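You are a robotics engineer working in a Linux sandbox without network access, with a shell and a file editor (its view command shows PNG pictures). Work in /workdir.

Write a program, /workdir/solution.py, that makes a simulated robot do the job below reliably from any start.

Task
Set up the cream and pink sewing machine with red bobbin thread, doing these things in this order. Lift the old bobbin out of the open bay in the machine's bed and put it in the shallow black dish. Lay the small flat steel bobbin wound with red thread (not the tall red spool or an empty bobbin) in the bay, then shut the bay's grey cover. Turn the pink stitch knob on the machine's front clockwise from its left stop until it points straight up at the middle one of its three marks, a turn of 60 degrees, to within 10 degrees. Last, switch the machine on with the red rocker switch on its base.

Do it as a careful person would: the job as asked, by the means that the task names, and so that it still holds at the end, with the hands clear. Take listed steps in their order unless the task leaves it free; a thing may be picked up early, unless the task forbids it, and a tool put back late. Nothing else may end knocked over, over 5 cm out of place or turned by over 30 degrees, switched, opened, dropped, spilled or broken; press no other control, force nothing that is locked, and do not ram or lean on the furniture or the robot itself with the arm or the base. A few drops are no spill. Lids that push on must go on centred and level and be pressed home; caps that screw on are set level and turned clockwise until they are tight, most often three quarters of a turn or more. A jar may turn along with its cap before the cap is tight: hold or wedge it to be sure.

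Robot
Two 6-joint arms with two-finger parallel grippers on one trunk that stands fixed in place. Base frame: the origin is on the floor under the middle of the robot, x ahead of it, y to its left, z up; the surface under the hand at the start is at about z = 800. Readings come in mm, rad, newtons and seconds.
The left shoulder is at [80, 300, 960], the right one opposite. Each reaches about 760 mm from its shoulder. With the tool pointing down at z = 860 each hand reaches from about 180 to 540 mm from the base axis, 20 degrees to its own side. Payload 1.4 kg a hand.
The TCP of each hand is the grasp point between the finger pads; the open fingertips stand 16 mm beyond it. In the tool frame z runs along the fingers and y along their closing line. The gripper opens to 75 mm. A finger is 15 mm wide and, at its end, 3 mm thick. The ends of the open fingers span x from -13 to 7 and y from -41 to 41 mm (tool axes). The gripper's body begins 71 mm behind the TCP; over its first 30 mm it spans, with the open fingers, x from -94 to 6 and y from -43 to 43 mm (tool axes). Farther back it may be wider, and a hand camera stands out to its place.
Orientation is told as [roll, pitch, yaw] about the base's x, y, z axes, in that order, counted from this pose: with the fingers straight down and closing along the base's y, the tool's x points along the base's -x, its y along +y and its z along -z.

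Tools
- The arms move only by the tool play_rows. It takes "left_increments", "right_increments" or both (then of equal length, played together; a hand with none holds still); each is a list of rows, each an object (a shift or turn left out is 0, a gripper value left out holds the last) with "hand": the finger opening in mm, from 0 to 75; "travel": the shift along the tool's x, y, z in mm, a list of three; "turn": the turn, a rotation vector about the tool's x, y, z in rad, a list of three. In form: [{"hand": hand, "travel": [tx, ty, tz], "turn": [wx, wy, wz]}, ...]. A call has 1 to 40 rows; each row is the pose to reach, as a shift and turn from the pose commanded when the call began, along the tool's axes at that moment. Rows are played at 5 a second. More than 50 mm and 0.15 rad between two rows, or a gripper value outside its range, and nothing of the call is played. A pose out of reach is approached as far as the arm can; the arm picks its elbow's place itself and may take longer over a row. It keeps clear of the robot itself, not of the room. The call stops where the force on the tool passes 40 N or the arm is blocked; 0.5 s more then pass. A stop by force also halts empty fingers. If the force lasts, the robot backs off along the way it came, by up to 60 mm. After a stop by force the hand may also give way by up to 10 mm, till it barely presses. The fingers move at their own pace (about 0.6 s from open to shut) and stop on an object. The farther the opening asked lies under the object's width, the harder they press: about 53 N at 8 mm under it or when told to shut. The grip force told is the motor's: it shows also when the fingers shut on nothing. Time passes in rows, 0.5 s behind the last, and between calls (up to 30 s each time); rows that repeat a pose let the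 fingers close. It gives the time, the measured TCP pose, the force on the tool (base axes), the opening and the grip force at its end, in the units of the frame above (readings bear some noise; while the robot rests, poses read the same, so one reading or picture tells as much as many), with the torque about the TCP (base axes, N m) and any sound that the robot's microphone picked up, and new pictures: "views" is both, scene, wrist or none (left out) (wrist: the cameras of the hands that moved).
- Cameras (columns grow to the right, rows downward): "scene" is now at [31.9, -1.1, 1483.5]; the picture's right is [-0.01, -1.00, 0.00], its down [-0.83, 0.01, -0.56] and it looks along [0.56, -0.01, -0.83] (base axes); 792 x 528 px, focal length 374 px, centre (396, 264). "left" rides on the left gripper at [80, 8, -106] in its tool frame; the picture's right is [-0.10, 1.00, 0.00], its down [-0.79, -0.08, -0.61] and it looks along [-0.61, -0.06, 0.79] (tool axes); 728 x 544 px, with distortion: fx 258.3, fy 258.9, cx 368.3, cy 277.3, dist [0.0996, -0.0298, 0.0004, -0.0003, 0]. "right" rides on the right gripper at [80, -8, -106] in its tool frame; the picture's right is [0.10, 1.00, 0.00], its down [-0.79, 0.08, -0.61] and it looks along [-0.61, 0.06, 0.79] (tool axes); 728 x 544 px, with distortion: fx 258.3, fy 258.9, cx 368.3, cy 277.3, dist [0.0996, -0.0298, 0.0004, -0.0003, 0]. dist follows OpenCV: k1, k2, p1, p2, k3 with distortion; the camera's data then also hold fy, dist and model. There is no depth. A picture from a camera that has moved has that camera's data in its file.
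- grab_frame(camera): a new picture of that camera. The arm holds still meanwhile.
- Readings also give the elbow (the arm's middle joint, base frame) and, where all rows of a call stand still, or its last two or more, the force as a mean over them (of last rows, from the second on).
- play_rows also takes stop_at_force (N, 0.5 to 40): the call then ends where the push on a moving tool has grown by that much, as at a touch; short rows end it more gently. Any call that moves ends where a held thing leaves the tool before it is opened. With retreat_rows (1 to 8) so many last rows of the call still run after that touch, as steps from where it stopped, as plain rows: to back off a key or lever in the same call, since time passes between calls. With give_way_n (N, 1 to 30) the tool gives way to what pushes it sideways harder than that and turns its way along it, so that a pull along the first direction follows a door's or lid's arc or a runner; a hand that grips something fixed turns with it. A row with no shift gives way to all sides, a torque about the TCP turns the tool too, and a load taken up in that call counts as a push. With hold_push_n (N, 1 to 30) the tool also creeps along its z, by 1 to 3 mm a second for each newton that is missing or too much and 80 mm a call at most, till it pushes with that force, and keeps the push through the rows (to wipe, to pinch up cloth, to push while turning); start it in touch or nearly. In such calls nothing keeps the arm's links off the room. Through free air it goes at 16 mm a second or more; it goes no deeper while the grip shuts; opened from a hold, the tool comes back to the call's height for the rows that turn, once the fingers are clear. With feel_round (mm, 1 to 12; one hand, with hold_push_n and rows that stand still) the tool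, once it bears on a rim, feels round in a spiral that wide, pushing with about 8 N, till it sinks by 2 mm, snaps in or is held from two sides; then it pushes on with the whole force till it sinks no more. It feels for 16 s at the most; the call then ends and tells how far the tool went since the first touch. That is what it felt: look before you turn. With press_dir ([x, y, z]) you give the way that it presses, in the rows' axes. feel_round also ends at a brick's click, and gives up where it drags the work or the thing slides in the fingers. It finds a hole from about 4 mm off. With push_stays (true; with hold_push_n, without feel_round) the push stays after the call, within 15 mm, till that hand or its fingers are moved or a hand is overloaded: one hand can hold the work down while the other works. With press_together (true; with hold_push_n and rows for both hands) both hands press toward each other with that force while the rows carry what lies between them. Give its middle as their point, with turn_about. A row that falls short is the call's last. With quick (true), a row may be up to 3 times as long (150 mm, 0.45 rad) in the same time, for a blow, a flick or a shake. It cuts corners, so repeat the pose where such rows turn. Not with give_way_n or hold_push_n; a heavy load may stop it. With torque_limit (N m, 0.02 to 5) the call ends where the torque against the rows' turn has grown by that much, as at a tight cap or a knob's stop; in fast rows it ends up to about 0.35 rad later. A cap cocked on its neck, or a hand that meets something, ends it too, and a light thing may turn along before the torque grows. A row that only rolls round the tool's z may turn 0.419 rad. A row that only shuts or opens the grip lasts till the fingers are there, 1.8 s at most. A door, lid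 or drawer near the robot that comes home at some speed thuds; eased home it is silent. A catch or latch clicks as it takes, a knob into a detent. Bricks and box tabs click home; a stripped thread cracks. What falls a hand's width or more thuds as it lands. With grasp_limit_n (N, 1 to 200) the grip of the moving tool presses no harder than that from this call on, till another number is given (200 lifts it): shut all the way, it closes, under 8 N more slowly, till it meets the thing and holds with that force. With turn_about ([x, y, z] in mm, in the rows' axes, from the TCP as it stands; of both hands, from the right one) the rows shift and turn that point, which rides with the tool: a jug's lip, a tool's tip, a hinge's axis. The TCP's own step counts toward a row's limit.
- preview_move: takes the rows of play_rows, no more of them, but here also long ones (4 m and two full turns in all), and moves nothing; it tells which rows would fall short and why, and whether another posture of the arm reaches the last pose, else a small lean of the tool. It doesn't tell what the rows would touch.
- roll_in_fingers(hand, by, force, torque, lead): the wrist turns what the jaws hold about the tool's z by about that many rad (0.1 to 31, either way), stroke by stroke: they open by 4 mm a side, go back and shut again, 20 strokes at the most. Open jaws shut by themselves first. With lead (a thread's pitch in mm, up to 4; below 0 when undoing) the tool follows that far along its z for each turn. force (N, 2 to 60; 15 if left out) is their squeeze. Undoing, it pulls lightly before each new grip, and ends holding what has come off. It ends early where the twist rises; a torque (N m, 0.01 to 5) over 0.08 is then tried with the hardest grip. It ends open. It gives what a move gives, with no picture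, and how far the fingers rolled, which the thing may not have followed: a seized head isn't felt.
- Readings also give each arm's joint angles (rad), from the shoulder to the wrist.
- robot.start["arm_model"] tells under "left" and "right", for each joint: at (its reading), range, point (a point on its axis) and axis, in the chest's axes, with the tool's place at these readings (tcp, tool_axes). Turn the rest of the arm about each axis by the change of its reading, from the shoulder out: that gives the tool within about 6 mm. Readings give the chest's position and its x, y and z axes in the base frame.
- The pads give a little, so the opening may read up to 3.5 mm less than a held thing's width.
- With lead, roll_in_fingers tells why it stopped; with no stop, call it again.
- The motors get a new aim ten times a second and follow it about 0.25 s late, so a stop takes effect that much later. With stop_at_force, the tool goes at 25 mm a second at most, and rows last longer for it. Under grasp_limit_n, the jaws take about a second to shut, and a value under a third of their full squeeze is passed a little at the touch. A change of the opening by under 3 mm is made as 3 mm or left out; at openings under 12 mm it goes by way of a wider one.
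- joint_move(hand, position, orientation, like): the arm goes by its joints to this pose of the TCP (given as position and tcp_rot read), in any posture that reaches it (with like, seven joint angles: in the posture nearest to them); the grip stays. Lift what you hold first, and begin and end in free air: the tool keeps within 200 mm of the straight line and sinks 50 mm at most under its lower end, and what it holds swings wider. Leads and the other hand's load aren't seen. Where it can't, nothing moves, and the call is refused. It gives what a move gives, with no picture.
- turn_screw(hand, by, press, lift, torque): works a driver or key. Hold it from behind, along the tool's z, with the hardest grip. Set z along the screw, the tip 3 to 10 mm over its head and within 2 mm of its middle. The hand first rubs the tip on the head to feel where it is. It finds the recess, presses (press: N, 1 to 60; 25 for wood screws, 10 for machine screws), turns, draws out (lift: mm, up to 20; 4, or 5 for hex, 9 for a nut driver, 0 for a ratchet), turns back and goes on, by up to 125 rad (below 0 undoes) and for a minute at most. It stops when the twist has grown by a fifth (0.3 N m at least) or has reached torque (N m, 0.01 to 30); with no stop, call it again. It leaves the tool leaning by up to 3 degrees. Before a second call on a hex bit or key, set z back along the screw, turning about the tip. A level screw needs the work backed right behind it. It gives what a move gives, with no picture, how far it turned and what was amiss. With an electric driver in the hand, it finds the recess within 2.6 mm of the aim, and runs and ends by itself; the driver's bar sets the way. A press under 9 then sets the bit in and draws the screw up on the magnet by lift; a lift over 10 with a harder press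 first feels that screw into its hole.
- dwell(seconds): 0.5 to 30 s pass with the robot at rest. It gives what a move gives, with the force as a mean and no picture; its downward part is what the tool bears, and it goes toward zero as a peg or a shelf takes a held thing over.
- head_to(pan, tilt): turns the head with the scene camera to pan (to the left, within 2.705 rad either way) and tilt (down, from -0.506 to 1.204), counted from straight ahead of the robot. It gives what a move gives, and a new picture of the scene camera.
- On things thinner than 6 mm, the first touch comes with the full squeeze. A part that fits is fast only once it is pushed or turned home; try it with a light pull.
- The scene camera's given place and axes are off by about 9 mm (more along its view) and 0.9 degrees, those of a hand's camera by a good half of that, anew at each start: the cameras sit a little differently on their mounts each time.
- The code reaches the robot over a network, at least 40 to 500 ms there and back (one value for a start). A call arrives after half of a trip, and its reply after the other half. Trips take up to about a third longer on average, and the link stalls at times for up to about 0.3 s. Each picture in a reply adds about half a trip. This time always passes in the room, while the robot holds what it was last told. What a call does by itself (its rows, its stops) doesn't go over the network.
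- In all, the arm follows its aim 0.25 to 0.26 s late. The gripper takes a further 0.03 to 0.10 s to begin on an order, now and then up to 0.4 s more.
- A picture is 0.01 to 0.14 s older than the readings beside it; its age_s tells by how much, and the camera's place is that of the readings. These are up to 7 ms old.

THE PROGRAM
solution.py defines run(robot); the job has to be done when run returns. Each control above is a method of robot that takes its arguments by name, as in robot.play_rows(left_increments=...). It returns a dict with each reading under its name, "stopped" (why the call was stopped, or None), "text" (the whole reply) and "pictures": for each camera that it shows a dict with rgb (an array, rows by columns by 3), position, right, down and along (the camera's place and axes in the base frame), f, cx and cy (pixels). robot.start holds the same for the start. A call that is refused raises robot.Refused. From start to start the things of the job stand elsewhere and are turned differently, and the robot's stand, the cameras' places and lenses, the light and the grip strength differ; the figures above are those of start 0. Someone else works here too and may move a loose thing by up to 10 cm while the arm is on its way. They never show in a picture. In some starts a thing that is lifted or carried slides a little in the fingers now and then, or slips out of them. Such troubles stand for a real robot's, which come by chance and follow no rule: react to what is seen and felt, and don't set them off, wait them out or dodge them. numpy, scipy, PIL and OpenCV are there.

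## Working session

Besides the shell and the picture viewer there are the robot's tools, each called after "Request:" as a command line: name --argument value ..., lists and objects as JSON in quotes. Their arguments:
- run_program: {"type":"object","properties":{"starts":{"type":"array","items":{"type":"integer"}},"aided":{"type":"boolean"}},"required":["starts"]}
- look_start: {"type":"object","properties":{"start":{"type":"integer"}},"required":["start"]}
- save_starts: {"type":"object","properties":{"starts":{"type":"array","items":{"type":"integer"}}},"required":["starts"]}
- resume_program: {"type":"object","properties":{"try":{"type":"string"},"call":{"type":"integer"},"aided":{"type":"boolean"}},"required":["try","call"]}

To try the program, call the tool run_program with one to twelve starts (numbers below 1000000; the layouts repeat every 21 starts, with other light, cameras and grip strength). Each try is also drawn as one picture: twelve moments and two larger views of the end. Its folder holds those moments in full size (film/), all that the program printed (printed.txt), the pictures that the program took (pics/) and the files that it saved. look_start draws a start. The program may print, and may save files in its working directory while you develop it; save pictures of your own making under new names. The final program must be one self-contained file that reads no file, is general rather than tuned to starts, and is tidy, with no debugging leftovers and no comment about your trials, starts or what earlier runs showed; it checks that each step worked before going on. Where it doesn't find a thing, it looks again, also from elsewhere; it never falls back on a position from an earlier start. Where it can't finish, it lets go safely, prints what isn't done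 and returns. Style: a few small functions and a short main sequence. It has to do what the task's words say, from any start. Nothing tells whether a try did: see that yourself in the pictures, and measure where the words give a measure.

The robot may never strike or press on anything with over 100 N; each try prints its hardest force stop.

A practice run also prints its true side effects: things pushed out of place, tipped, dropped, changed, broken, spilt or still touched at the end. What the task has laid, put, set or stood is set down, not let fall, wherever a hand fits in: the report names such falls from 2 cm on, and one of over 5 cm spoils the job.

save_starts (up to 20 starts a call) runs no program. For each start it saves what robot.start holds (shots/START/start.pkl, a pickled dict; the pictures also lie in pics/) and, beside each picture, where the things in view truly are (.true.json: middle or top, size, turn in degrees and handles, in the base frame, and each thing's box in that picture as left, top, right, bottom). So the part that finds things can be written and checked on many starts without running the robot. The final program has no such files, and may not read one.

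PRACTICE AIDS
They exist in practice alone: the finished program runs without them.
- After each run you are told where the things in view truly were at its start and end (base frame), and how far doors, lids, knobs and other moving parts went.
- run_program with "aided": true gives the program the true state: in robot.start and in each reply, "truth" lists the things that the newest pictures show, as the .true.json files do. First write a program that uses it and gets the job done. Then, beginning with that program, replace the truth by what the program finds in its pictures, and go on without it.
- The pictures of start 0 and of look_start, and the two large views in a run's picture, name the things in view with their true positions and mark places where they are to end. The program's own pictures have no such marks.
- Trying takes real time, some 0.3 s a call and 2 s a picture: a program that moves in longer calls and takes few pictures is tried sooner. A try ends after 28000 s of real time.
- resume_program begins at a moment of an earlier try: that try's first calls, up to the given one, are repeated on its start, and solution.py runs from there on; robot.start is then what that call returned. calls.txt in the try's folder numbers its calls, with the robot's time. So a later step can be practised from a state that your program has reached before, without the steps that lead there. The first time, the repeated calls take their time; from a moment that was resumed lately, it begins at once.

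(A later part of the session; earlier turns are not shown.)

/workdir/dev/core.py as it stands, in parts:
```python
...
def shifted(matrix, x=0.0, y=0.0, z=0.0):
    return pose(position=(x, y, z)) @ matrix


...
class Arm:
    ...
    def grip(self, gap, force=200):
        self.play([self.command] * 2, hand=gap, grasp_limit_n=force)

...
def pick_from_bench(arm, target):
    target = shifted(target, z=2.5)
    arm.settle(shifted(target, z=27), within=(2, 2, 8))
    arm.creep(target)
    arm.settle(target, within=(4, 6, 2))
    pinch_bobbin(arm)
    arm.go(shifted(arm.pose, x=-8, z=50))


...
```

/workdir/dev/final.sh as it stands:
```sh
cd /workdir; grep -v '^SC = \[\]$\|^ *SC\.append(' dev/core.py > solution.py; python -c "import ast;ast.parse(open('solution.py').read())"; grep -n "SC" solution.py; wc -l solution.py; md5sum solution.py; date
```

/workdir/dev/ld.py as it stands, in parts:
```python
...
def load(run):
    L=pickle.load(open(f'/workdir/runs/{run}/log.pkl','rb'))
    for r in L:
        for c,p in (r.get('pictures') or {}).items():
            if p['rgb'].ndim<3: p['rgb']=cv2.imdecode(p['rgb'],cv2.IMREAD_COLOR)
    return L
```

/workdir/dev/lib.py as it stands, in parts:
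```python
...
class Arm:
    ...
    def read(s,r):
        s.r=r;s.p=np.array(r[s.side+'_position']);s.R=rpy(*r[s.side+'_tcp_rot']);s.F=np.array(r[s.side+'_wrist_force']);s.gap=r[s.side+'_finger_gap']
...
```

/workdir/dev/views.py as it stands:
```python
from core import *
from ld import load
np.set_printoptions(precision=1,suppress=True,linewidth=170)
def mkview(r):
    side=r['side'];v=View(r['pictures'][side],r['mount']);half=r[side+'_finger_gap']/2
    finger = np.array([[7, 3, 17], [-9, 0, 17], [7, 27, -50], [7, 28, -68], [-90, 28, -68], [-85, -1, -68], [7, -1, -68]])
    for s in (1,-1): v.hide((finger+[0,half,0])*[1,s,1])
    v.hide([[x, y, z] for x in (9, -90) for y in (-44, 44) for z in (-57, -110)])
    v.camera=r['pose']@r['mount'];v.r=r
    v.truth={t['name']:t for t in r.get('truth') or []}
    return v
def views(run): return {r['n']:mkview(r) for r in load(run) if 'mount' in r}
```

View /workdir/dev/bay_020.png

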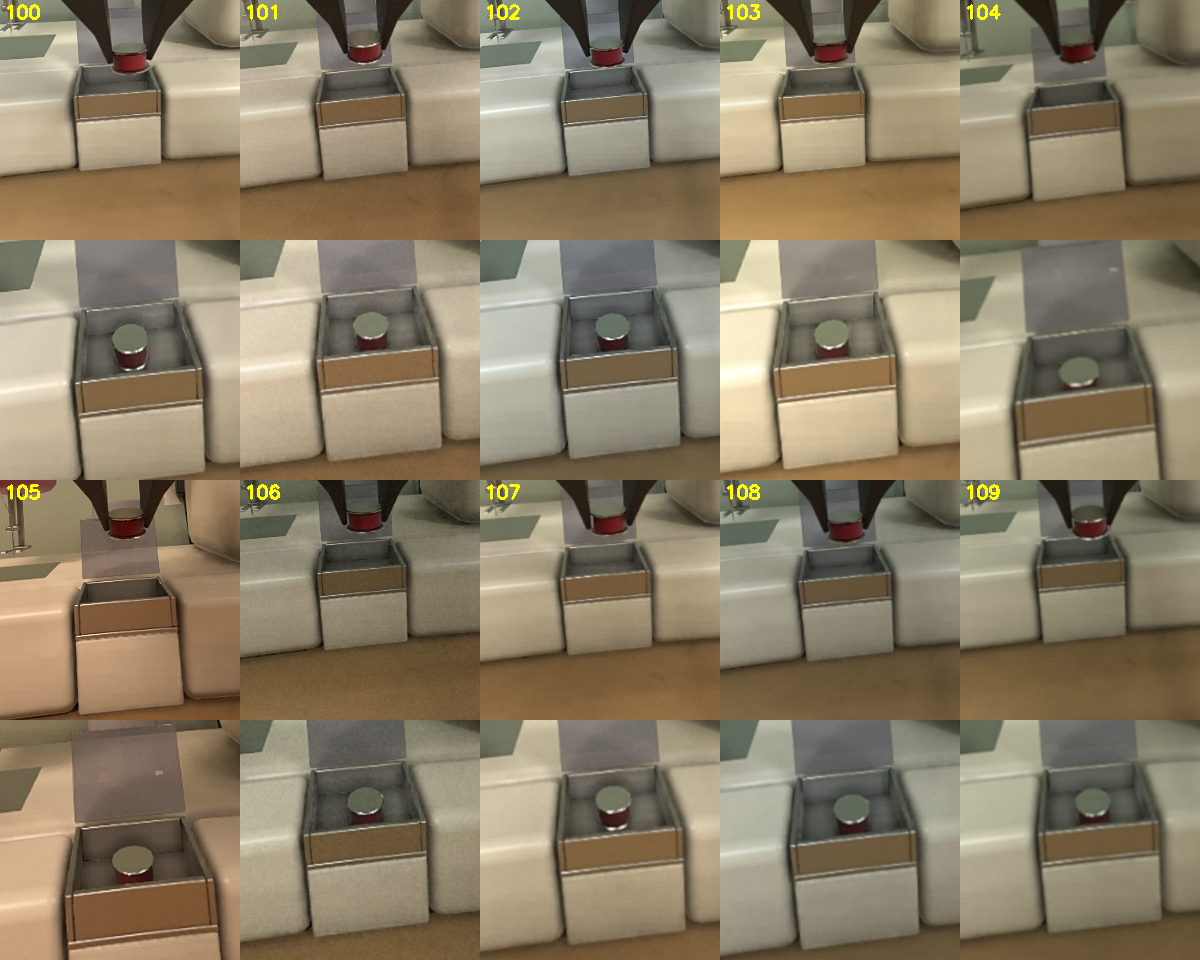

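```bash
cd /workdir; cat > dev/t26.py <<'E'
import glob,pickle,numpy as np
np.set_printoptions(precision=1,suppress=True)
for d in sorted(glob.glob('/workdir/runs/01[2-9]*')+glob.glob('/workdir/runs/02[1-9]*')):
    try: L=pickle.load(open(d+'/log.pkl','rb'))
    except: continue
    def T(r,n):
        for t in r.get('truth') or []:
            if t['name']==n: return t
    for i,r in enumerate(L):
        a=r.get('args') or {}
        if a.get('grasp_limit_n')==20 and 'pose' in r and r['pose'][0,3]<-40:
            b,c=T(L[i-1],'red bobbin'),T(r,'red bobbin')
            if not b or not c: print(d[-12:],i,'hidden');continue
            tip=r['pose']@[6.5,0,16,1]
            k0,k1=T(L[i-8],'worn knee panel'),T(L[min(i+8,len(L)-1)],'worn knee panel')
            print(d[-11:],i,'shift',np.array(c['centre'])-b['centre'],'tilt',c['tilt'],'tip',tip[:3],'gap',r['left_finger_gap'],'cloth',k0 and k1 and np.array(k1['centre'])-k0['centre'])
E
python dev/t26.py; cat dev/t20.py; python dev/t20.py | tail -40
```

```text
012_start22 58 shift [0. 0. 0.] tilt 0 tip [-138.1  -39.8  799.8] gap 19.5 cloth [0. 0. 0.]
012_start24 60 shift [0. 1. 0.] tilt 0 tip [-66.4  47.9 800.7] gap 18.9 cloth None
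012_start26 59 shift [0. 2. 0.] tilt 0 tip [-127.8    3.   800. ] gap 18.0 cloth None
012_start27 58 shift [ 0. -1.  0.] tilt 0 tip [-178.3  -50.   799. ] gap 18.2 cloth None
012_start28 63 shift [0. 1. 0.] tilt 1 tip [-133.2   61.5  800.1] gap 19.4 cloth None
012_start30 58 shift [0. 1. 0.] tilt 0 tip [-124.8  -30.   800.4] gap 19.2 cloth None
013_start32 62 shift [0. 1. 0.] tilt 0 tip [-205.2   -0.   802.8] gap 18.2 cloth None
013_start34 60 shift [0. 1. 0.] tilt 0 tip [-80.7 -78.1 799.7] gap 18.0 cloth [0. 0. 0.]
013_start35 65 shift [1. 1. 0.] tilt 0 tip [-226.8   67.1  799.6] gap 19.2 cloth None
013_start38 63 shift [ 0. -1.  0.] tilt 0 tip [-274.1   -9.4  801. ] gap 18.5 cloth None
013_start40 70 shift [0. 0. 0.] tilt 0 tip [-178.2  -40.2  801.2] gap 18.2 cloth [0. 0. 0.]
013_start41 68 shift [ 0. -1.  0.] tilt 0 tip [-154.1  -40.8  799.6] gap 18.5 cloth [0. 0. 0.]
013_start42 72 shift [0. 0. 0.] tilt 0 tip [-73.6  43.9 801.3] gap 18.2 cloth [0. 0. 0.]
013_start50 62 shift [1. 1. 0.] tilt 0 tip [-222.6   30.9  805.5] gap 18.2 cloth [0. 0. 0.]
015_start44 78 shift [1. 3. 0.] tilt 0 tip [ -84.1 -140.9  800.2] gap 18.2 cloth None
015_start44 101 shift [1. 2. 0.] tilt 180 tip [ -86.1 -136.5  800.3] gap 18.2 cloth None
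015_start45 65 shift [0. 0. 0.] tilt 0 tip [-102.7   -2.   801.5] gap 18.8 cloth None
015_start46 90 shift [0. 0. 0.] tilt 0 tip [-259.7   48.9  801.8] gap 19.2 cloth [0. 0. 0.]
015_start46 112 shift [0. 2. 0.] tilt 0 tip [-265.    49.8  801.7] gap 19.2 cloth None
015_start48 67 shift [0. 0. 0.] tilt 0 tip [-80.5  -1.3 799.2] gap 19.2 cloth [0. 0. 0.]
015_start48 96 shift [0. 0. 0.] tilt 0 tip [-179.5  -49.1  800. ] gap 18.3 cloth [0. 0. 0.]
016_start51 25 shift [0. 2. 0.] tilt 0 tip [-125.2  -29.3  799.9] gap 19.0 cloth [0. 0. 0.]
016_start51 51 shift [ 0. -1.  0.] tilt 90 tip [-87.8  32.5 801.9] gap 20.7 cloth [0. 0. 0.]
016_start51 81 shift [-2.  0.  0.] tilt 179 tip [-211.2   45.6  801.6] gap 18.2 cloth [0. 0. 0.]
016_start51 103 shift [0. 2. 0.] tilt 180 tip [-81.3  18.2 799.3] gap 18.2 cloth [0. 0. 0.]
016_start51 129 shift [26.  1.  0.] tilt 90 tip [-96.2  50.5 802. ] gap 0.0 cloth [0. 0. 0.]
016_start52 24 shift [0. 0. 0.] tilt 0 tip [-94.1  40.1 800.6] gap 19.3 cloth [0. 0. 0.]
016_start52 46 shift [0. 2. 0.] tilt 0 tip [-110.7   -3.6  800.8] gap 19.3 cloth [0. 0. 0.]
016_start52 68 shift [0. 1. 0.] tilt 0 tip [-54.  -34.3 799.7] gap 19.3 cloth None
016_start52 90 shift [0. 0. 0.] tilt 1 tip [-116.2   47.7  799.1] gap 19.3 cloth [0. 0. 0.]
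016_start52 111 shift [0. 2. 0.] tilt 0 tip [-73.9 -20.2 801.6] gap 19.1 cloth [0. 0. 0.]
016_start55 30 shift [ 0. -1.  0.] tilt 0 tip [-101.8    1.   800.1] gap 18.3 cloth [0. 0. 0.]
016_start55 52 shift [0. 2. 0.] tilt 180 tip [-71.3 -32.9 799.7] gap 18.3 cloth [0. 0. 0.]
016_start55 74 shift [0. 0. 0.] tilt 0 tip [-138.4  -75.7  799.6] gap 19.1 cloth [0. 0. 0.]
016_start55 97 shift [0. 1. 0.] tilt 0 tip [-117.2  -61.5  798.9] gap 19.1 cloth [0. 0. 0.]
016_start55 119 shift [0. 1. 0.] tilt 0 tip [-71.6 -14.5 799.1] gap 19.1 cloth [0. 0. 0.]
016_start55 183 shift [0. 0. 0.] tilt 0 tip [-124.1   53.2  803.3] gap 10.9 cloth [0. 0. 0.]
016_start63 32 shift [0. 2. 0.] tilt 0 tip [-73.5  45.3 803. ] gap 18.1 cloth [0. 0. 0.]
016_start63 55 shift [0. 2. 0.] tilt 0 tip [-61.5  -4.  801.6] gap 18.1 cloth [0. 0. 0.]
016_start63 81 shift [ 1.  0. -1.] tilt 90 tip [-65.3 -45.8 800.7] gap 20.7 cloth [0. 0. 0.]
016_start63 112 shift [ 1. -1.  0.] tilt 0 tip [-209.5   41.   799.7] gap 18.9 cloth [0. 0. 0.]
016_start63 133 shift [0. 1. 0.] tilt 0 tip [-73.1   2.3 799.6] gap 18.5 cloth [0. 0. 0.]
016_start63 155 shift [ 0. -2.  0.] tilt 0 tip [-90.9  42.5 798.4] gap 18.1 cloth [0. 0. 0.]
016_start63 225 shift [0. 0. 0.] tilt 0 tip [-83.7  30.7 798.6] gap 19.6 cloth [0. 0. 0.]
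016_start63 253 shift [0. 0. 0.] tilt 0 tip [-170.2   49.6  801.4] gap 18.1 cloth [0. 0. 0.]
016_start63 274 shift [0. 0. 0.] tilt 0 tip [-62.    4.3 799. ] gap 19.2 cloth [0. 0. 0.]
017_start64 66 shift [0. 1. 0.] tilt 0 tip [-139.9  -39.2  800. ] gap 19.4 cloth [0. 0. 0.]
017_start71 65 shift [ 0. -2.  0.] tilt 0 tip [-223.4   30.   804.2] gap 18.0 cloth [0. 0. 0.]
017_start83 75 shift [ 1. -2.  0.] tilt 1 tip [-148.   -39.8  801.7] gap 18.4 cloth [0. 0. 0.]
018_start43 92 shift [0. 0. 0.] tilt 0 tip [-35.6 -12.7 846.9] gap 0.0 cloth [0. 0. 0.]
018_start43 139 shift [0. 0. 0.] tilt 0 tip [-41.7  -4.8 801. ] gap 18.5 cloth None
018_start43 177 shift [0. 1. 0.] tilt 0 tip [-140.6  -40.   801.1] gap 19.5 cloth [0. 0. 0.]
018_start43 198 shift [0. 0. 0.] tilt 0 tip [-136.9  -34.7  800.7] gap 19.5 cloth [0. 0. 0.]
018_start44 66 shift [0. 0. 0.] tilt 0 tip [-56.4  55.4 799.9] gap 19.1 cloth [0. 0. 0.]
018_start44 102 shift [1. 2. 0.] tilt 0 tip [-124.8  -76.7  799.4] gap 19.4 cloth None
018_start44 136 shift [0. 2. 0.] tilt 0 tip [-101.8 -145.5  800.1] gap 18.2 cloth None
018_start47 61 shift [0. 1. 0.] tilt 0 tip [-125.9    2.2  803.3] gap 18.2 cloth None
018_start48 80 shift [0. 0. 0.] tilt 0 tip [-35.7  -8.7 849.1] gap 0.0 cloth [0. 0. 0.]
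018_start48 115 shift [0. 0. 0.] tilt 0 tip [-41.3   2.1 799.4] gap 19.5 cloth [0. 0. 0.]
018_start48 155 shift [0. 0. 0.] tilt 0 tip [-173.4   22.7  803.3] gap 18.9 cloth [0. 0. 0.]
019_start66 64 shift [0. 1. 0.] tilt 0 tip [-66.1  49.1 801.4] gap 18.9 cloth None
019_start67 71 shift [0. 0. 0.] tilt 0 tip [-258.4   49.6  800.8] gap 19.4 cloth None
019_start68 66 shift [1. 1. 0.] tilt 0 tip [-127.2    3.3  802.7] gap 18.2 cloth None
019_start69 64 shift [ 1. -2.  0.] tilt 0 tip [-179.2  -51.5  801.1] gap 18.2 cloth None
019_start70 66 shift [0. 0. 0.] tilt 0 tip [-133.    61.4  800.9] gap 19.5 cloth None
019_start72 65 shift [0. 1. 0.] tilt 0 tip [-122.1  -29.5  799.6] gap 19.1 cloth None
from views import *
import glob,os,sys
for d in sorted(glob.glob('/workdir/runs/01[23]*')):
    run=os.path.basename(d);V=views(run);L=load(run)
    bay=[t for t in L[0]['truth'] if t['name']=='bobbin bay']
    bay=[t for r in L for t in r.get('truth') or [] if t['name']=='bobbin bay'][0]
    o=np.array(bay.get('top') or bay['centre'])*[1,1,0]
    out=[]
    for n,v in V.items():
        if v.r['side']=='left' and 15<v.r['left_finger_gap']<23:
            for nm in('fitted bobbin','red bobbin'):
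                t=v.truth.get(nm)
                if t:
                    c=np.array(t['centre'])-o;tip=carry(v.r['pose'],TIP)
                    if norm(c-tip)<25: out.append((n,nm[0],(c-tip).round(0).astype(int).tolist(),t['tilt'],v.r['left_finger_gap']))
    f=[x for x in out if x[1]=='f'];r=[x for x in out if x[1]=='r']
    print(run,f[-1],r[-1])
012_start22 (36, 'f', [-1, 2, 8], 1, 19.5) (69, 'r', [-2, 0, 6], 1, 19.5)
012_start24 (36, 'f', [-1, 1, 6], 0, 19.5) (70, 'r', [-1, 0, 4], 0, 18.9)
012_start26 (37, 'f', [0, 1, 5], 1, 19.6) (69, 'r', [-2, 0, 6], 1, 18.0)
012_start27 (35, 'f', [0, 0, 6], 0, 19.6) (70, 'r', [1, 0, 6], 0, 18.2)
012_start28 (40, 'f', [3, 0, 5], 0, 19.4) (73, 'r', [-5, 0, 5], 0, 18.3)
012_start30 (36, 'f', [1, 0, 5], 0, 19.5) (67, 'r', [0, 0, 5], 1, 19.2)
013_start32 (39, 'f', [1, 0, 7], 3, 19.6) (72, 'r', [1, 0, 6], 1, 18.2)
013_start34 (36, 'f', [-1, 0, 5], 1, 19.6) (70, 'r', [-2, 0, 6], 0, 18.0)
013_start35 (37, 'f', [0, 1, 6], 1, 19.5) (76, 'r', [0, 0, 3], 4, 19.2)
013_start38 (35, 'f', [-1, 1, 6], 0, 19.5) (72, 'r', [0, 0, 3], 10, 18.5)
013_start40 (36, 'f', [0, 1, 6], 0, 19.5) (80, 'r', [-1, 0, 6], 1, 18.2)
013_start41 (44, 'f', [1, 1, 5], 12, 19.6) (86, 'r', [-1, 0, 7], 11, 18.5)
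013_start42 (48, 'f', [0, 2, 7], 13, 19.5) (92, 'r', [0, 0, 5], 15, 18.2)
013_start50 (37, 'f', [-2, 1, 7], 0, 19.5) (71, 'r', [-7, 0, 6], 2, 18.2)
```

```bash
cd /workdir/dev; python - <<'E'
s=open('core.py').read()
def rep(a,b):
    global s
    assert s.count(a)==1,(s.count(a),a)
    s=s.replace(a,b)
rep('''    target = shifted(target, z=2.5)
''','''    target = shifted(target, z=2.5)
    arm.grip(34)                               # narrow, to keep off whatever lies beside it
''')
open('core.py','w').write(s)
E
sh final.sh; sed -n '1,66p;545,846p' ../solution.py
```

```text
845 solution.py
9bdd1b7d1391e5be2d612dca9cd8dd17  solution.py
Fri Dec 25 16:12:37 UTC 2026
"""Fit the red bobbin to the sewing machine, set the stitch knob and switch on.

All places are in mm in the machine's frame: the origin lies on the floor under the middle
of the bobbin bay, x points into the machine's front, y to the left, z up. The arms read
their poses too roughly for this job, so before each fine move the hand camera finds the
true pose from the machine's outlines, and the move is steered by that.
"""
from collections import namedtuple
from contextlib import suppress
from itertools import chain

import cv2
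import numpy as np
from numpy.linalg import inv, norm
from scipy.ndimage import gaussian_filter1d
from scipy.spatial.transform import Rotation

UP = np.array([0.0, 0.0, 1.0])
BENCH = 800.0
BENCH_X, BENCH_Y = (-290, -33), (-330, 330)  # the part of it in front of the machine
DISH_FLOOR = 804.0
BAY = np.array([0.0, 0.0, 843.0])          # middle of the bay's floor
CLEAR = np.array([-225.0, 50.0, BENCH])    # a free place on the bench
FINGER_ROOM = (-42, np.inf, np.inf)        # how near the machine the fingers can reach the bench
TIP = np.array([6.5, 0.0, 16.0])           # tool frame: the fingertips' corner next to the camera

# Mixes of red, green and blue that are higher inside an outline than outside it.
PINK, GREEN, CREAM = (1, -1, 0), (-1, 1, 0), (0, -.3, 1.3)
PALE, GREY, LIGHT = (.9, -.2, 0), (-1, .3, 0), (.33, .33, .33)

# The machine's parts as rounded boxes: x, y and z spans, rounding, colour, and how many
# points to follow on the left, right, top and bottom outline.
PARTS = [
    ((35, 40), (87.5, 116.9), (977, 1002.3), 1, GREEN, (4, 4, 4, 4)),           # sew key
    ((38.8, 147), (66, 140.5), (939.4, 1095.2), 21.5, PINK, (10, 0, 4, 5)),     # head
    ((30, 160), (-210.8, -90.5), (865, 1005), 21, PALE, (8, 10, 0, 0)),         # pillar
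    ((30, 160), (-210.8, -125), (865, 1101), 21, PALE, (0, 0, 4, 0)),           # its top
    ((41, 105), (-98, 78), (1010, 1091), 28, PALE, (0, 0, 6, 0)),               # arm
    ((45.4, 45.4), (-45, 25.4), (1018.6, 1044.7), 0, GREY, (3, 3, 5, 5)),       # display
    ((-32.8, -25), (-188.6, -172.2), (813.5, 841.8), 1, PINK, (4, 4, 3, 3)),    # rocker
    ((-25.3, 195), (30, 200.8), (801, 855), 9, CREAM, (5, 0, 0, 10)),           # base, left
    ((-25.3, 195), (-210.7, -30), (801, 855), 9, CREAM, (0, 5, 0, 10)),         # base, right
    ((-24, -24), (-29.7, 29.7), (799.7, 838.5), 0, CREAM, (0, 0, 8, 8)),        # block under the bay
    ((-24, -24), (-29.7, 29.7), (799.7, 838.5), 0, LIGHT, (6, 6, 0, 0)),
]
KNOB, KNOB_RADIUS = np.array([22.0, -150.3, 989.8]), 19.7                       # its disc's face
HINGE = np.array([21.0, 0.0, 862.0])                                            # of the bay's cover
ROCKER = np.array([-33.0, -180.4, 837.0])                                       # its "on" half

# Corners of a shut finger (tool frame): three on its outer edge, three on its far edge.
FINGER = np.array([[5.3, 3.5, 11.5], [6.6, 6.66, -12.4], [7.7, 18.8, -44.3],
                   [6.5, 0.64, 18.5], [-7.7, -0.22, 15.7], [-44.4, 1.54, -26.9]])
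# A body round the whole finger.
FINGER_HULL = np.array([[7, 3, 17], [-9, 0, 17], [7, 27, -50], [7, 28, -68],
                        [-90, 28, -68], [-85, -1, -68], [7, -1, -68]])

Outline = namedtuple("Outline", "points outward along mix")
rng = np.random.default_rng(0)


class Trouble(Exception):
    """A try at a step has gone wrong."""


# ---------------------------------------------------------------- geometry

            if arm.calibrate():
                break
    for pan, tilt in [(0.05, 0.9), (0.35, 0.8), (-0.3, 0.8), (0.05, 0.6)]:
        picture = robot.head_to(pan=pan, tilt=tilt)["pictures"]["scene"]
        view = View(picture, camera_pose(picture))
        home = fit_machine(view)
        if home is not None:
            for arm in (left, right):
                arm.home = home
                view.hide(carry(arm.pose, grid([-100, 110], [-60, 60], [-200, 20])))
            return find_dish(view)
    raise Trouble("the sewing machine was not found")


def in_bay(spot):
    return spot[2] > 830


def pose_over(arm, spot):
    """A pose with the fingertips on this spot, leaning so that the arm has room to spare."""
    attitudes = [(lean, 0) for lean in range(38, 57, 3)] if in_bay(spot) else (
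        [(38, 0), (38, -20), (42, -40)] + [(lean, 0) for lean in range(33, 0, -5)])
    for spare in (1, 0.3):
        for lean, yaw in attitudes:
            target = aim(spot, lean, yaw)
            if arm.reaches([shifted(target, z=50), shifted(target, 25 * spare, -10 * spare, 35),
                            shifted(target, -15 * spare)]):
                return target
    raise Trouble("the arm does not reach the place")


def look_in_bay(arm):
    over_bay = pose_over(arm, BAY)
    if not arm.located or arm.tip[0] < -100:
        arm.go(shifted(over_bay, x=-100, z=100), hand=34)
        arm.look()
    arm.go(shifted(over_bay, x=-30, z=100), hand=34)
    return find_in_bay(arm.look())


def search(arm, find):
    """Look for a thing on the bench from one place after another, yielding each sighting."""
    for x, y, lean, yaw in [(-190, 0, 40, 0), (-240, 70, 25, -45), (-240, -100, 25, -45),
                            (-150, -170, 40, -20), (-240, 240, 25, -45), (-150, 150, 40, 0)]:
        arm.go(aim([x, y, 900], lean, yaw))
        if (spot := find(arm.look(strict=False))) is not None:
            yield spot


def hover(arm, find, first=None):
    """Come down over a loose thing, finding it anew from each height in case it is moved.
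    Returns the pose that has the fingertips on it, or None."""
    for spot in chain([first], search(arm, find)):
        for _ in range(3):
            if spot is None:
                break
            target = pose_over(arm, np.minimum(spot, FINGER_ROOM))
            for move, rise in [(arm.go, 45 if arm.holding else 65), (arm.nudge, 32)]:
                move(shifted(target, z=rise))
                before, spot = spot, find(arm.look(strict=False))
                if spot is None or norm(spot - before) > 20:
                    break
                target = shifted(target, *np.minimum(spot, FINGER_ROOM) - carry(target, TIP))
            else:
                return target
            arm.go(shifted(target, x=-10, z=85))
            spot = find(arm.look(strict=False))
    return None


def enter_bay(arm, spot):
    target = pose_over(arm, np.clip(spot, BAY - [4, 4, 0], BAY + [6, 4, 0]) + [1, 0, 1.5])
    arm.go(shifted(target, x=-45, z=48))
    arm.look()
    arm.nudge(shifted(target, z=36))
    for _ in range(2):
        arm.look()
        arm.settle(shifted(target, z=30), within=(1.5, 1.2, 7))
    arm.creep(target)
    arm.settle(target, within=(4, 4, 2.5))


def pinch_bobbin(arm):
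    arm.grip(0, force=20)
    if not 8 < arm.gap < 25:
        arm.grip(33)
        raise Trouble("the fingers missed the bobbin")
    arm.holding = True


def pick_from_bay(arm, foot):
    enter_bay(arm, foot)
    pinch_bobbin(arm)
    arm.back_off()


def pick_from_bench(arm, target):
    target = shifted(target, z=2.5)
    arm.grip(34)                               # narrow, to keep off whatever lies beside it
    arm.settle(shifted(target, z=27), within=(2, 2, 8))
    arm.creep(target)
    arm.settle(target, within=(4, 6, 2))
    pinch_bobbin(arm)
    arm.go(shifted(arm.pose, x=-8, z=50))


def fetch(arm, red):
    """Pick up a bobbin that does not lie flat in the bay. Returns whether it lay flat on the bench."""
    arm.grip(45)
    for on_rim in (False, True):
        if (target := hover(arm, lambda view: find_on_bench(view, red, on_rim))) is not None:
            pick_from_bench(arm, target)
            return not on_rim
    look_in_bay(arm)
    pick_from_bay(arm, BAY)                    # all that is left is that it stands askew in there
    return False


def let_go(arm):
    arm.holding = False
    arm.grip(33)
    arm.back_off()


def set_down(arm, target):
    arm.creep(shifted(target, z=2), step=8)
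    arm.settle(shifted(target, z=2), within=(15, 15, 3))
    let_go(arm)


def lay_flat(arm):
    """Let go of a bobbin that was picked up on its rim, tilted so far that it settles on its face."""
    lean = np.degrees(np.arccos(-arm.pose[2, 2]))
    target = aim(CLEAR, lean - 50) if arm.gap > 15 else aim(CLEAR, 45, -90, -90)
    arm.go(aim(CLEAR + 50 * UP, 25))
    arm.look(strict=False)
    arm.go(shifted(target, z=40))
    arm.creep(shifted(target, z=4), step=8)
    arm.holding = False
    arm.grip(40)
    arm.go(arm.pose @ pose(position=(0, 0, -60)))


def stow_old_bobbin(arm, dish):
    if not arm.holding:
        if (foot := look_in_bay(arm)) is not None:
            pick_from_bay(arm, foot)
        elif next(search(arm, find_in_dish), None) is not None:
            return
        else:
            fetch(arm, red=False)
    if (target := hover(arm, find_dish, dish)) is None:
        raise Trouble("the dish was not found")
    set_down(arm, target)
    if find_in_dish(arm.look(strict=False)) is None:
        raise Trouble("the old bobbin is not in the dish")


def fit_red_bobbin(arm):
    if not arm.holding:
        if look_in_bay(arm) is not None:
            return
        if not fetch(arm, red=True):
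            lay_flat(arm)
            raise Trouble("the red bobbin had to be laid flat first")
    arm.go(shifted(pose_over(arm, BAY), x=-70, z=25))
    enter_bay(arm, BAY + [1.5, 0, 0])
    let_go(arm)
    if look_in_bay(arm) is None:
        raise Trouble("the red bobbin does not lie in the bay")


def look_at_cover(arm):
    arm.go(aim([-50, 0, 945], 48), hand=50)
    return cover_angle(arm.look())


def pull_cover(arm, angle):
    """Take the upright cover by the sides of its tab and swing it more than half shut."""
    def on_tab(angle):
        return aim(HINGE + [54, 0, 1.5] @ cover_axes(angle), 65, at=(2, 0, 9.5))

    arm.go(shifted(on_tab(angle), x=-35), hand=34)
    for _ in range(2):
        arm.look()
        arm.settle(shifted(on_tab(angle), x=-22), within=(3, 2, 2.5))
    arm.grip(68)
    arm.creep(on_tab(angle))
    arm.settle(on_tab(angle), within=(2, 3, 1.5))
    arm.grip(0, force=10)
    if arm.gap > 30:
        for part in range(angle - 8, 25, -8):
            arm.nudge(on_tab(part))
        arm.glide(arm.read)
    arm.grip(68)
    arm.nudge(shifted(arm.pose, x=-35, z=10))
    arm.go(shifted(arm.pose, z=45))


def press_cover(arm):
    """Ease the half-shut cover home with the fingertips."""
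    target = aim([-8, 0, 862], 55)
    arm.go(shifted(target, z=62), hand=0)
    arm.creep(shifted(target, z=20), step=7)
    for z in (12, 4, -2, -6):
        arm.nudge(shifted(target, z=z), pace=0.6)
    arm.go(shifted(target, z=45))


def shut_cover(arm):
    angle = look_at_cover(arm)
    if angle > 50:
        pull_cover(arm, angle)
    press_cover(arm)
    if look_at_cover(arm) > 2:
        raise Trouble("the cover is not shut")


def turn_knob(arm):
    def on_knob(x, roll):
        return aim([x, *KNOB[1:]], 90, roll=roll, at=(0, 0, 16))

    def look_at_knob():
        arm.go(on_knob(-35, 0), hand=56)
        return knob_angle(arm.look())

    arm.go(aim([-130, -200, 980], 60), hand=30)
    arm.look()
    angle = look_at_knob()
    arm.go(on_knob(-12, angle), hand=30)
    for _ in range(2):
        arm.look()
        arm.settle(on_knob(-2, angle), within=(3, 1.2, 1.5))
    arm.creep(on_knob(14, angle))
    arm.grip(0, force=15)
    if arm.gap > 4:
        arm.glide(arm.command @ twist([0, 0, -2, 0, 0, np.radians(-angle)]))
    arm.grip(56)
    arm.creep(shifted(arm.pose, x=-18))
    if abs(look_at_knob()) > 6:
        raise Trouble("the knob does not point straight up")


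def switch_on(arm):
    target = aim(ROCKER, 45, at=(-7.7, 0, 15.7))
    arm.go(shifted(target, x=-60, z=60), hand=0)
    arm.look()
    arm.go(shifted(target, x=-25))
    for _ in range(2):
        arm.look()
        arm.settle(shifted(target, x=-14), within=(3, 1.5, 2))
    arm.creep(shifted(target, x=-4))
    pressed = shifted(target, x=2, z=3)        # aimed upward too, as the wrist gives way downward
    for _ in range(7):
        if "click" in arm.nudge(pressed)["text"]:
            break
    arm.nudge(pressed)                         # the click may come just before the rocker snaps over
    arm.go(shifted(target, x=-30, z=8))
    arm.go(shifted(target, x=-90, y=-95, z=70))
    if not display_lit(arm.look()):
        raise Trouble("the machine's display stays dark")


def park(arm):
    """Take the hand clear of the machine; a bobbin still in it goes on the bench first."""
    if arm.located:
        arm.back_off()
        if arm.holding:
            arm.go(aim(CLEAR + 50 * UP, 25))
            set_down(arm, aim(CLEAR, 25))
        arm.go(aim([-200, 250 if arm.side == "left" else -330, 950], 45))


def persist(step, arm, *args):
    """Do a step, starting it afresh after trouble."""
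    for tries_left in range(7, -1, -1):
        try:
            return step(arm, *args)
        except Trouble as trouble:
            if not tries_left:
                raise
            print("Trying again:", trouble)
            with suppress(Trouble):
                arm.back_off()


def run(robot):
    left, right = Arm(robot, "left"), Arm(robot, "right")
    to_do = ["put the old bobbin in the dish", "lay the red bobbin in the bay", "shut the cover",
             "clear the left hand", "turn the stitch knob", "switch on", "clear the right hand"]
    try:
        dish = get_ready(robot, left, right)
        for step in [(stow_old_bobbin, left, dish), (fit_red_bobbin, left), (shut_cover, left), (park, left),
                     (turn_knob, right), (switch_on, right), (park, right)]:
            persist(*step)
            to_do.pop(0)
    except (Trouble, robot.Refused) as trouble:
        print(f"Stopped because {trouble}. Not done: {', '.join(to_do)}.")
        for arm in (left, right):
            with suppress(Trouble, robot.Refused):
                park(arm)
```

Request:
run_program --starts '[110,111,112,113,114,115,116,117,118,119,120,123]'

```text
start 110: the program ran to its end; ended at 275 s after 177 calls; force stops 0; side effects: none; picture: runs/021_start110/film.png
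truly, at the start (base frame, mm): fitted bobbin middle [540.0, 40.0, 849.0], turned 90.0 degrees; coin dish top [340.0, -130.0, 804.0], turned 90.0 degrees; red bobbin middle [412.0, 42.0, 806.0], turned 71.0 degrees; bobbin bay top [540.0, 40.0, 843.0], turned -90.0 degrees; bobbin cover middle [569.0, 40.0, 896.0], turned to 100.0 degrees (shut 0.0, open 100.0); stitch dial middle [563.0, -110.0, 990.0], turned to 0.0 degrees (shut 0.0, open 120.0); sewing machine power switch middle [512.0, -140.0, 829.0], turned to -12.0 degrees (shut -12.0, open 12.0); denim pocket middle [361.0, 382.0, 801.0], its own corners [[435.0, 324.0, 801.0], [418.0, 451.0, 801.0], [290.0, 439.0, 801.0], [308.0, 312.0, 801.0]], 100% lying open; red thread spool middle [505.0, -240.0, 827.0], turned -90.0 degrees; worn knee panel middle [352.0, 203.0, 801.0], its own corners [[411.0, 121.0, 801.0], [431.0, 258.0, 801.0], [296.0, 282.0, 801.0], [276.0, 146.0, 801.0]], 100% lying open; empty bobbin middle [515.0, -360.0, 806.0], turned -90.0 degrees; coin dish middle [340.0, -130.0, 807.0], turned 90.0 degrees; pin cushion middle [341.0, -501.0, 819.0]; sewing bench upper left drawer middle [415.0, -405.0, 689.0], slid to 0.0 (shut 0.0, open 328.0); sewing bench upper far left drawer middle [415.0, 185.0, 689.0], slid to 0.0 (shut 0.0, open 328.0); presser foot lever middle [572.0, 192.0, 1000.0], turned to 0.2 degrees (shut 0.0, open 50.0)
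truly, at the end (base frame, mm): fitted bobbin middle [339.0, -132.0, 810.0], turned 69.0 degrees; coin dish top [340.0, -130.0, 804.0], turned 90.0 degrees; bobbin bay top [540.0, 40.0, 843.0], turned -90.0 degrees; bobbin cover middle [528.0, 40.0, 863.0], turned to -0.0 degrees (shut 0.0, open 100.0); stitch dial middle [563.0, -110.0, 990.0], turned to 60.0 degrees (shut 0.0, open 120.0); sewing machine power switch middle [512.0, -140.0, 831.0], turned to 12.0 degrees (shut -12.0, open 12.0); worn knee panel middle [352.0, 203.0, 801.0], its own corners [[411.0, 121.0, 801.0], [431.0, 258.0, 801.0], [296.0, 282.0, 801.0], [276.0, 146.0, 801.0]], 100% lying open; denim pocket middle [361.0, 382.0, 801.0], its own corners [[435.0, 324.0, 801.0], [418.0, 451.0, 801.0], [290.0, 439.0, 801.0], [308.0, 312.0, 801.0]], 100% lying open; red thread spool middle [505.0, -240.0, 827.0], turned -90.0 degrees; coin dish middle [340.0, -130.0, 807.0], turned 90.0 degrees; empty bobbin middle [515.0, -360.0, 806.0], turned -90.0 degrees; presser foot lever middle [572.0, 192.0, 999.0], turned to 0.8 degrees (shut 0.0, open 50.0); pin cushion middle [341.0, -501.0, 819.0]; empty bobbin middle [515.0, -400.0, 806.0], turned -90.0 degrees; sewing machine sew key middle [577.0, 142.0, 990.0], slid to -0.0 (shut 0.0, open 3.0); sewing bench upper far left drawer middle [415.0, 185.0, 689.0], slid to 0.0 (shut 0.0, open 328.0)
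truly, parts that move: bobbin cover turns from 0 (shut) to 100 (open) degrees: 100 at the start, -0 to 100 on the way, -0 at the end; stitch dial turns from 0 (shut) to 120 (open) degrees: 0 at the start, 0 to 60 on the way, 60 at the end; sewing machine power switch turns from -12 (shut) to 12 (open) degrees: -12 at the start, -12 to 12 on the way, 12 at the end; sewing bench upper left drawer slides from 0 (shut) to 328 (open) mm: 0 at the start, 0 to 0 on the way, 0 at the end; sewing bench upper far left drawer slides from 0 (shut) to 328 (open) mm: 0 at the start, 0 to 0 on the way, 0 at the end; presser foot lever turns from 0 (shut) to 50 (open) degrees: 0.2 at the start, 0.2 to 0.8 on the way, 0.8 at the end; sewing machine sew key slides from 0 (shut) to 3 (open) mm: -0 at the start, -0 to -0 on the way, -0 at the end; sewing machine needle bar slides from 0 (shut) to 12 (open) mm: -0 at the start, -0 to -0 on the way, -0 at the end

start 111: the program ran to its end; ended at 302 s after 171 calls; force stops 0; side effects: none; picture: runs/021_start111/film.png
truly, at the start (base frame, mm): fitted bobbin middle [540.0, 40.0, 849.0], turned 90.0 degrees; coin dish top [340.0, -130.0, 804.0], turned 90.0 degrees; red bobbin middle [362.0, -10.0, 806.0], turned 159.0 degrees; bobbin bay top [540.0, 40.0, 843.0], turned -90.0 degrees; bobbin cover middle [569.0, 40.0, 896.0], turned to 100.0 degrees (shut 0.0, open 100.0); stitch dial middle [563.0, -110.0, 990.0], turned to 0.0 degrees (shut 0.0, open 120.0); sewing machine power switch middle [512.0, -140.0, 829.0], turned to -12.0 degrees (shut -12.0, open 12.0); denim pocket middle [361.0, 382.0, 801.0], its own corners [[435.0, 324.0, 801.0], [418.0, 451.0, 801.0], [290.0, 439.0, 801.0], [308.0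, 312.0, 801.0]], 100% lying open; worn knee panel middle [352.0, 203.0, 801.0], its own corners [[411.0, 121.0, 801.0], [431.0, 258.0, 801.0], [296.0, 282.0, 801.0], [276.0, 146.0, 801.0]], 100% lying open; red thread spool middle [505.0, -240.0, 827.0], turned -90.0 degrees; empty bobbin middle [515.0, -360.0, 806.0], turned -90.0 degrees; coin dish middle [340.0, -130.0, 807.0], turned 90.0 degrees; pin cushion middle [341.0, -501.0, 819.0]; sewing bench upper left drawer middle [415.0, -405.0, 689.0], slid to 0.0 (shut 0.0, open 328.0); sewing bench upper far left drawer middle [415.0, 185.0, 689.0], slid to 0.0 (shut 0.0, open 328.0); presser foot lever middle [572.0, 192.0, 1000.0], turned to 0.2 degrees (shut 0.0, open 50.0)
truly, at the end (base frame, mm): fitted bobbin middle [340.0, -131.0, 810.0], turned 90.0 degrees; coin dish top [340.0, -130.0, 804.0], turned 90.0 degrees; bobbin bay top [540.0, 40.0, 843.0], turned -90.0 degrees; bobbin cover middle [528.0, 40.0, 863.0], turned to -0.0 degrees (shut 0.0, open 100.0); stitch dial middle [563.0, -110.0, 990.0], turned to 59.8 degrees (shut 0.0, open 120.0); sewing machine power switch middle [512.0, -140.0, 831.0], turned to 12.0 degrees (shut -12.0, open 12.0); worn knee panel middle [352.0, 203.0, 801.0], its own corners [[411.0, 121.0, 801.0], [431.0, 258.0, 801.0], [296.0, 282.0, 801.0], [276.0, 146.0, 801.0]], 100% lying open; denim pocket middle [361.0, 382.0, 801.0], its own corners [[435.0, 324.0, 801.0], [418.0, 451.0, 801.0], [290.0, 439.0, 801.0], [308.0, 312.0, 801.0]], 100% lying open; red thread spool middle [505.0, -240.0, 827.0], turned -90.0 degrees; coin dish middle [340.0, -130.0, 807.0], turned 90.0 degrees; empty bobbin middle [515.0, -360.0, 806.0], turned -90.0 degrees; presser foot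 lever middle [572.0, 192.0, 999.0], turned to 0.9 degrees (shut 0.0, open 50.0); pin cushion middle [341.0, -501.0, 819.0]; empty bobbin middle [515.0, -400.0, 806.0], turned -90.0 degrees; sewing machine sew key middle [577.0, 142.0, 990.0], slid to -0.0 (shut 0.0, open 3.0); sewing bench upper far left drawer middle [415.0, 185.0, 689.0], slid to 0.0 (shut 0.0, open 328.0)
truly, parts that move: bobbin cover turns from 0 (shut) to 100 (open) degrees: 100 at the start, -0 to 100 on the way, -0 at the end; stitch dial turns from 0 (shut) to 120 (open) degrees: 0 at the start, 0 to 59.8 on the way, 59.8 at the end; sewing machine power switch turns from -12 (shut) to 12 (open) degrees: -12 at the start, -12 to 12 on the way, 12 at the end; sewing bench upper left drawer slides from 0 (shut) to 328 (open) mm: 0 at the start, 0 to 0 on the way, 0 at the end; sewing bench upper far left drawer slides from 0 (shut) to 328 (open) mm: 0 at the start, 0 to 0 on the way, 0 at the end; presser foot lever turns from 0 (shut) to 50 (open) degrees: 0.2 at the start, 0.2 to 0.9 on the way, 0.9 at the end; sewing machine sew key slides from 0 (shut) to 3 (open) mm: -0 at the start, -0 to -0 on the way, -0 at the end; sewing machine needle bar slides from 0 (shut) to 12 (open) mm: -0 at the start, -0 to -0 on the way, -0 at the end

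start 112: the program ran to its end; ended at 259 s after 180 calls; force stops 0; side effects: none; picture: runs/021_start112/film.png
truly, at the start (base frame, mm): fitted bobbin middle [540.0, -10.0, 849.0], turned 90.0 degrees; coin dish top [340.0, -180.0, 804.0], turned 90.0 degrees; red bobbin middle [405.0, 51.0, 806.0], turned 48.0 degrees; bobbin bay top [540.0, -10.0, 843.0], turned -90.0 degrees; bobbin cover middle [569.0, -10.0, 896.0], turned to 100.0 degrees (shut 0.0, open 100.0); stitch dial middle [563.0, -160.0, 990.0], turned to 0.0 degrees (shut 0.0, open 120.0); sewing machine power switch middle [512.0, -190.0, 829.0], turned to -12.0 degrees (shut -12.0, open 12.0); denim pocket middle [361.0, 332.0, 801.0], its own corners [[435.0, 274.0, 801.0], [418.0, 401.0, 801.0], [290.0, 389.0, 801.0], [308.0, 262.0, 801.0]], 100% lying open; red thread spool middle [505.0, -290.0, 827.0], turned -90.0 degrees; coin dish middle [340.0, -180.0, 807.0], turned 90.0 degrees; worn knee panel middle [352.0, 153.0, 801.0], its own corners [[411.0, 71.0, 801.0], [431.0, 208.0, 801.0], [296.0, 232.0, 801.0], [276.0, 96.0, 801.0]], 100% lying open; empty bobbin middle [515.0, -410.0, 806.0], turned -90.0 degrees; empty bobbin middle [515.0, -450.0, 806.0], turned -90.0 degrees; skirt hem panel middle [621.0, 331.0, 800.0], its own corners [[744.0, 275.0, 801.0], [738.0, 394.0, 801.0], [502.0, 383.0, 801.0], [507.0, 264.0, 801.0]], 100% lying open; sewing bench upper left drawer middle [415.0, -455.0, 689.0], slid to 0.0 (shut 0.0, open 328.0); sewing bench upper far left drawer middle [415.0, 135.0, 689.0], slid to 0.0 (shut 0.0, open 328.0)
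truly, at the end (base frame, mm): fitted bobbin middle [338.0, -183.0, 810.0], turned 70.0 degrees; coin dish top [340.0, -180.0, 804.0], turned 90.0 degrees; bobbin bay top [540.0, -10.0, 843.0], turned -90.0 degrees; bobbin cover middle [528.0, -10.0, 863.0], turned to -0.0 degrees (shut 0.0, open 100.0); stitch dial middle [563.0, -160.0, 990.0], turned to 59.8 degrees (shut 0.0, open 120.0); sewing machine power switch middle [512.0, -190.0, 831.0], turned to 12.0 degrees (shut -12.0, open 12.0); worn knee panel middle [352.0, 153.0, 801.0], its own corners [[411.0, 71.0, 801.0], [431.0, 208.0, 801.0], [296.0, 232.0, 801.0], [276.0, 96.0, 801.0]], 100% lying open; denim pocket middle [361.0, 332.0, 801.0], its own corners [[435.0, 274.0, 801.0], [418.0, 401.0, 801.0], [290.0, 389.0, 801.0], [308.0, 262.0, 801.0]], 100% lying open; red thread spool middle [505.0, -290.0, 827.0], turned -90.0 degrees; coin dish middle [340.0, -180.0, 807.0], turned 90.0 degrees; empty bobbin middle [515.0, -410.0, 806.0], turned -90.0 degrees; presser foot lever middle [572.0, 142.0, 999.0], turned to 0.8 degrees (shut 0.0, open 50.0); pin cushion middle [341.0, -551.0, 819.0]; empty bobbin middle [515.0, -450.0, 806.0], turned -90.0 degrees; sewing machine sew key middle [577.0, 92.0, 990.0], slid to -0.0 (shut 0.0, open 3.0); sewing bench upper left drawer middle [415.0, -455.0, 689.0], slid to 0.0 (shut 0.0, open 328.0)
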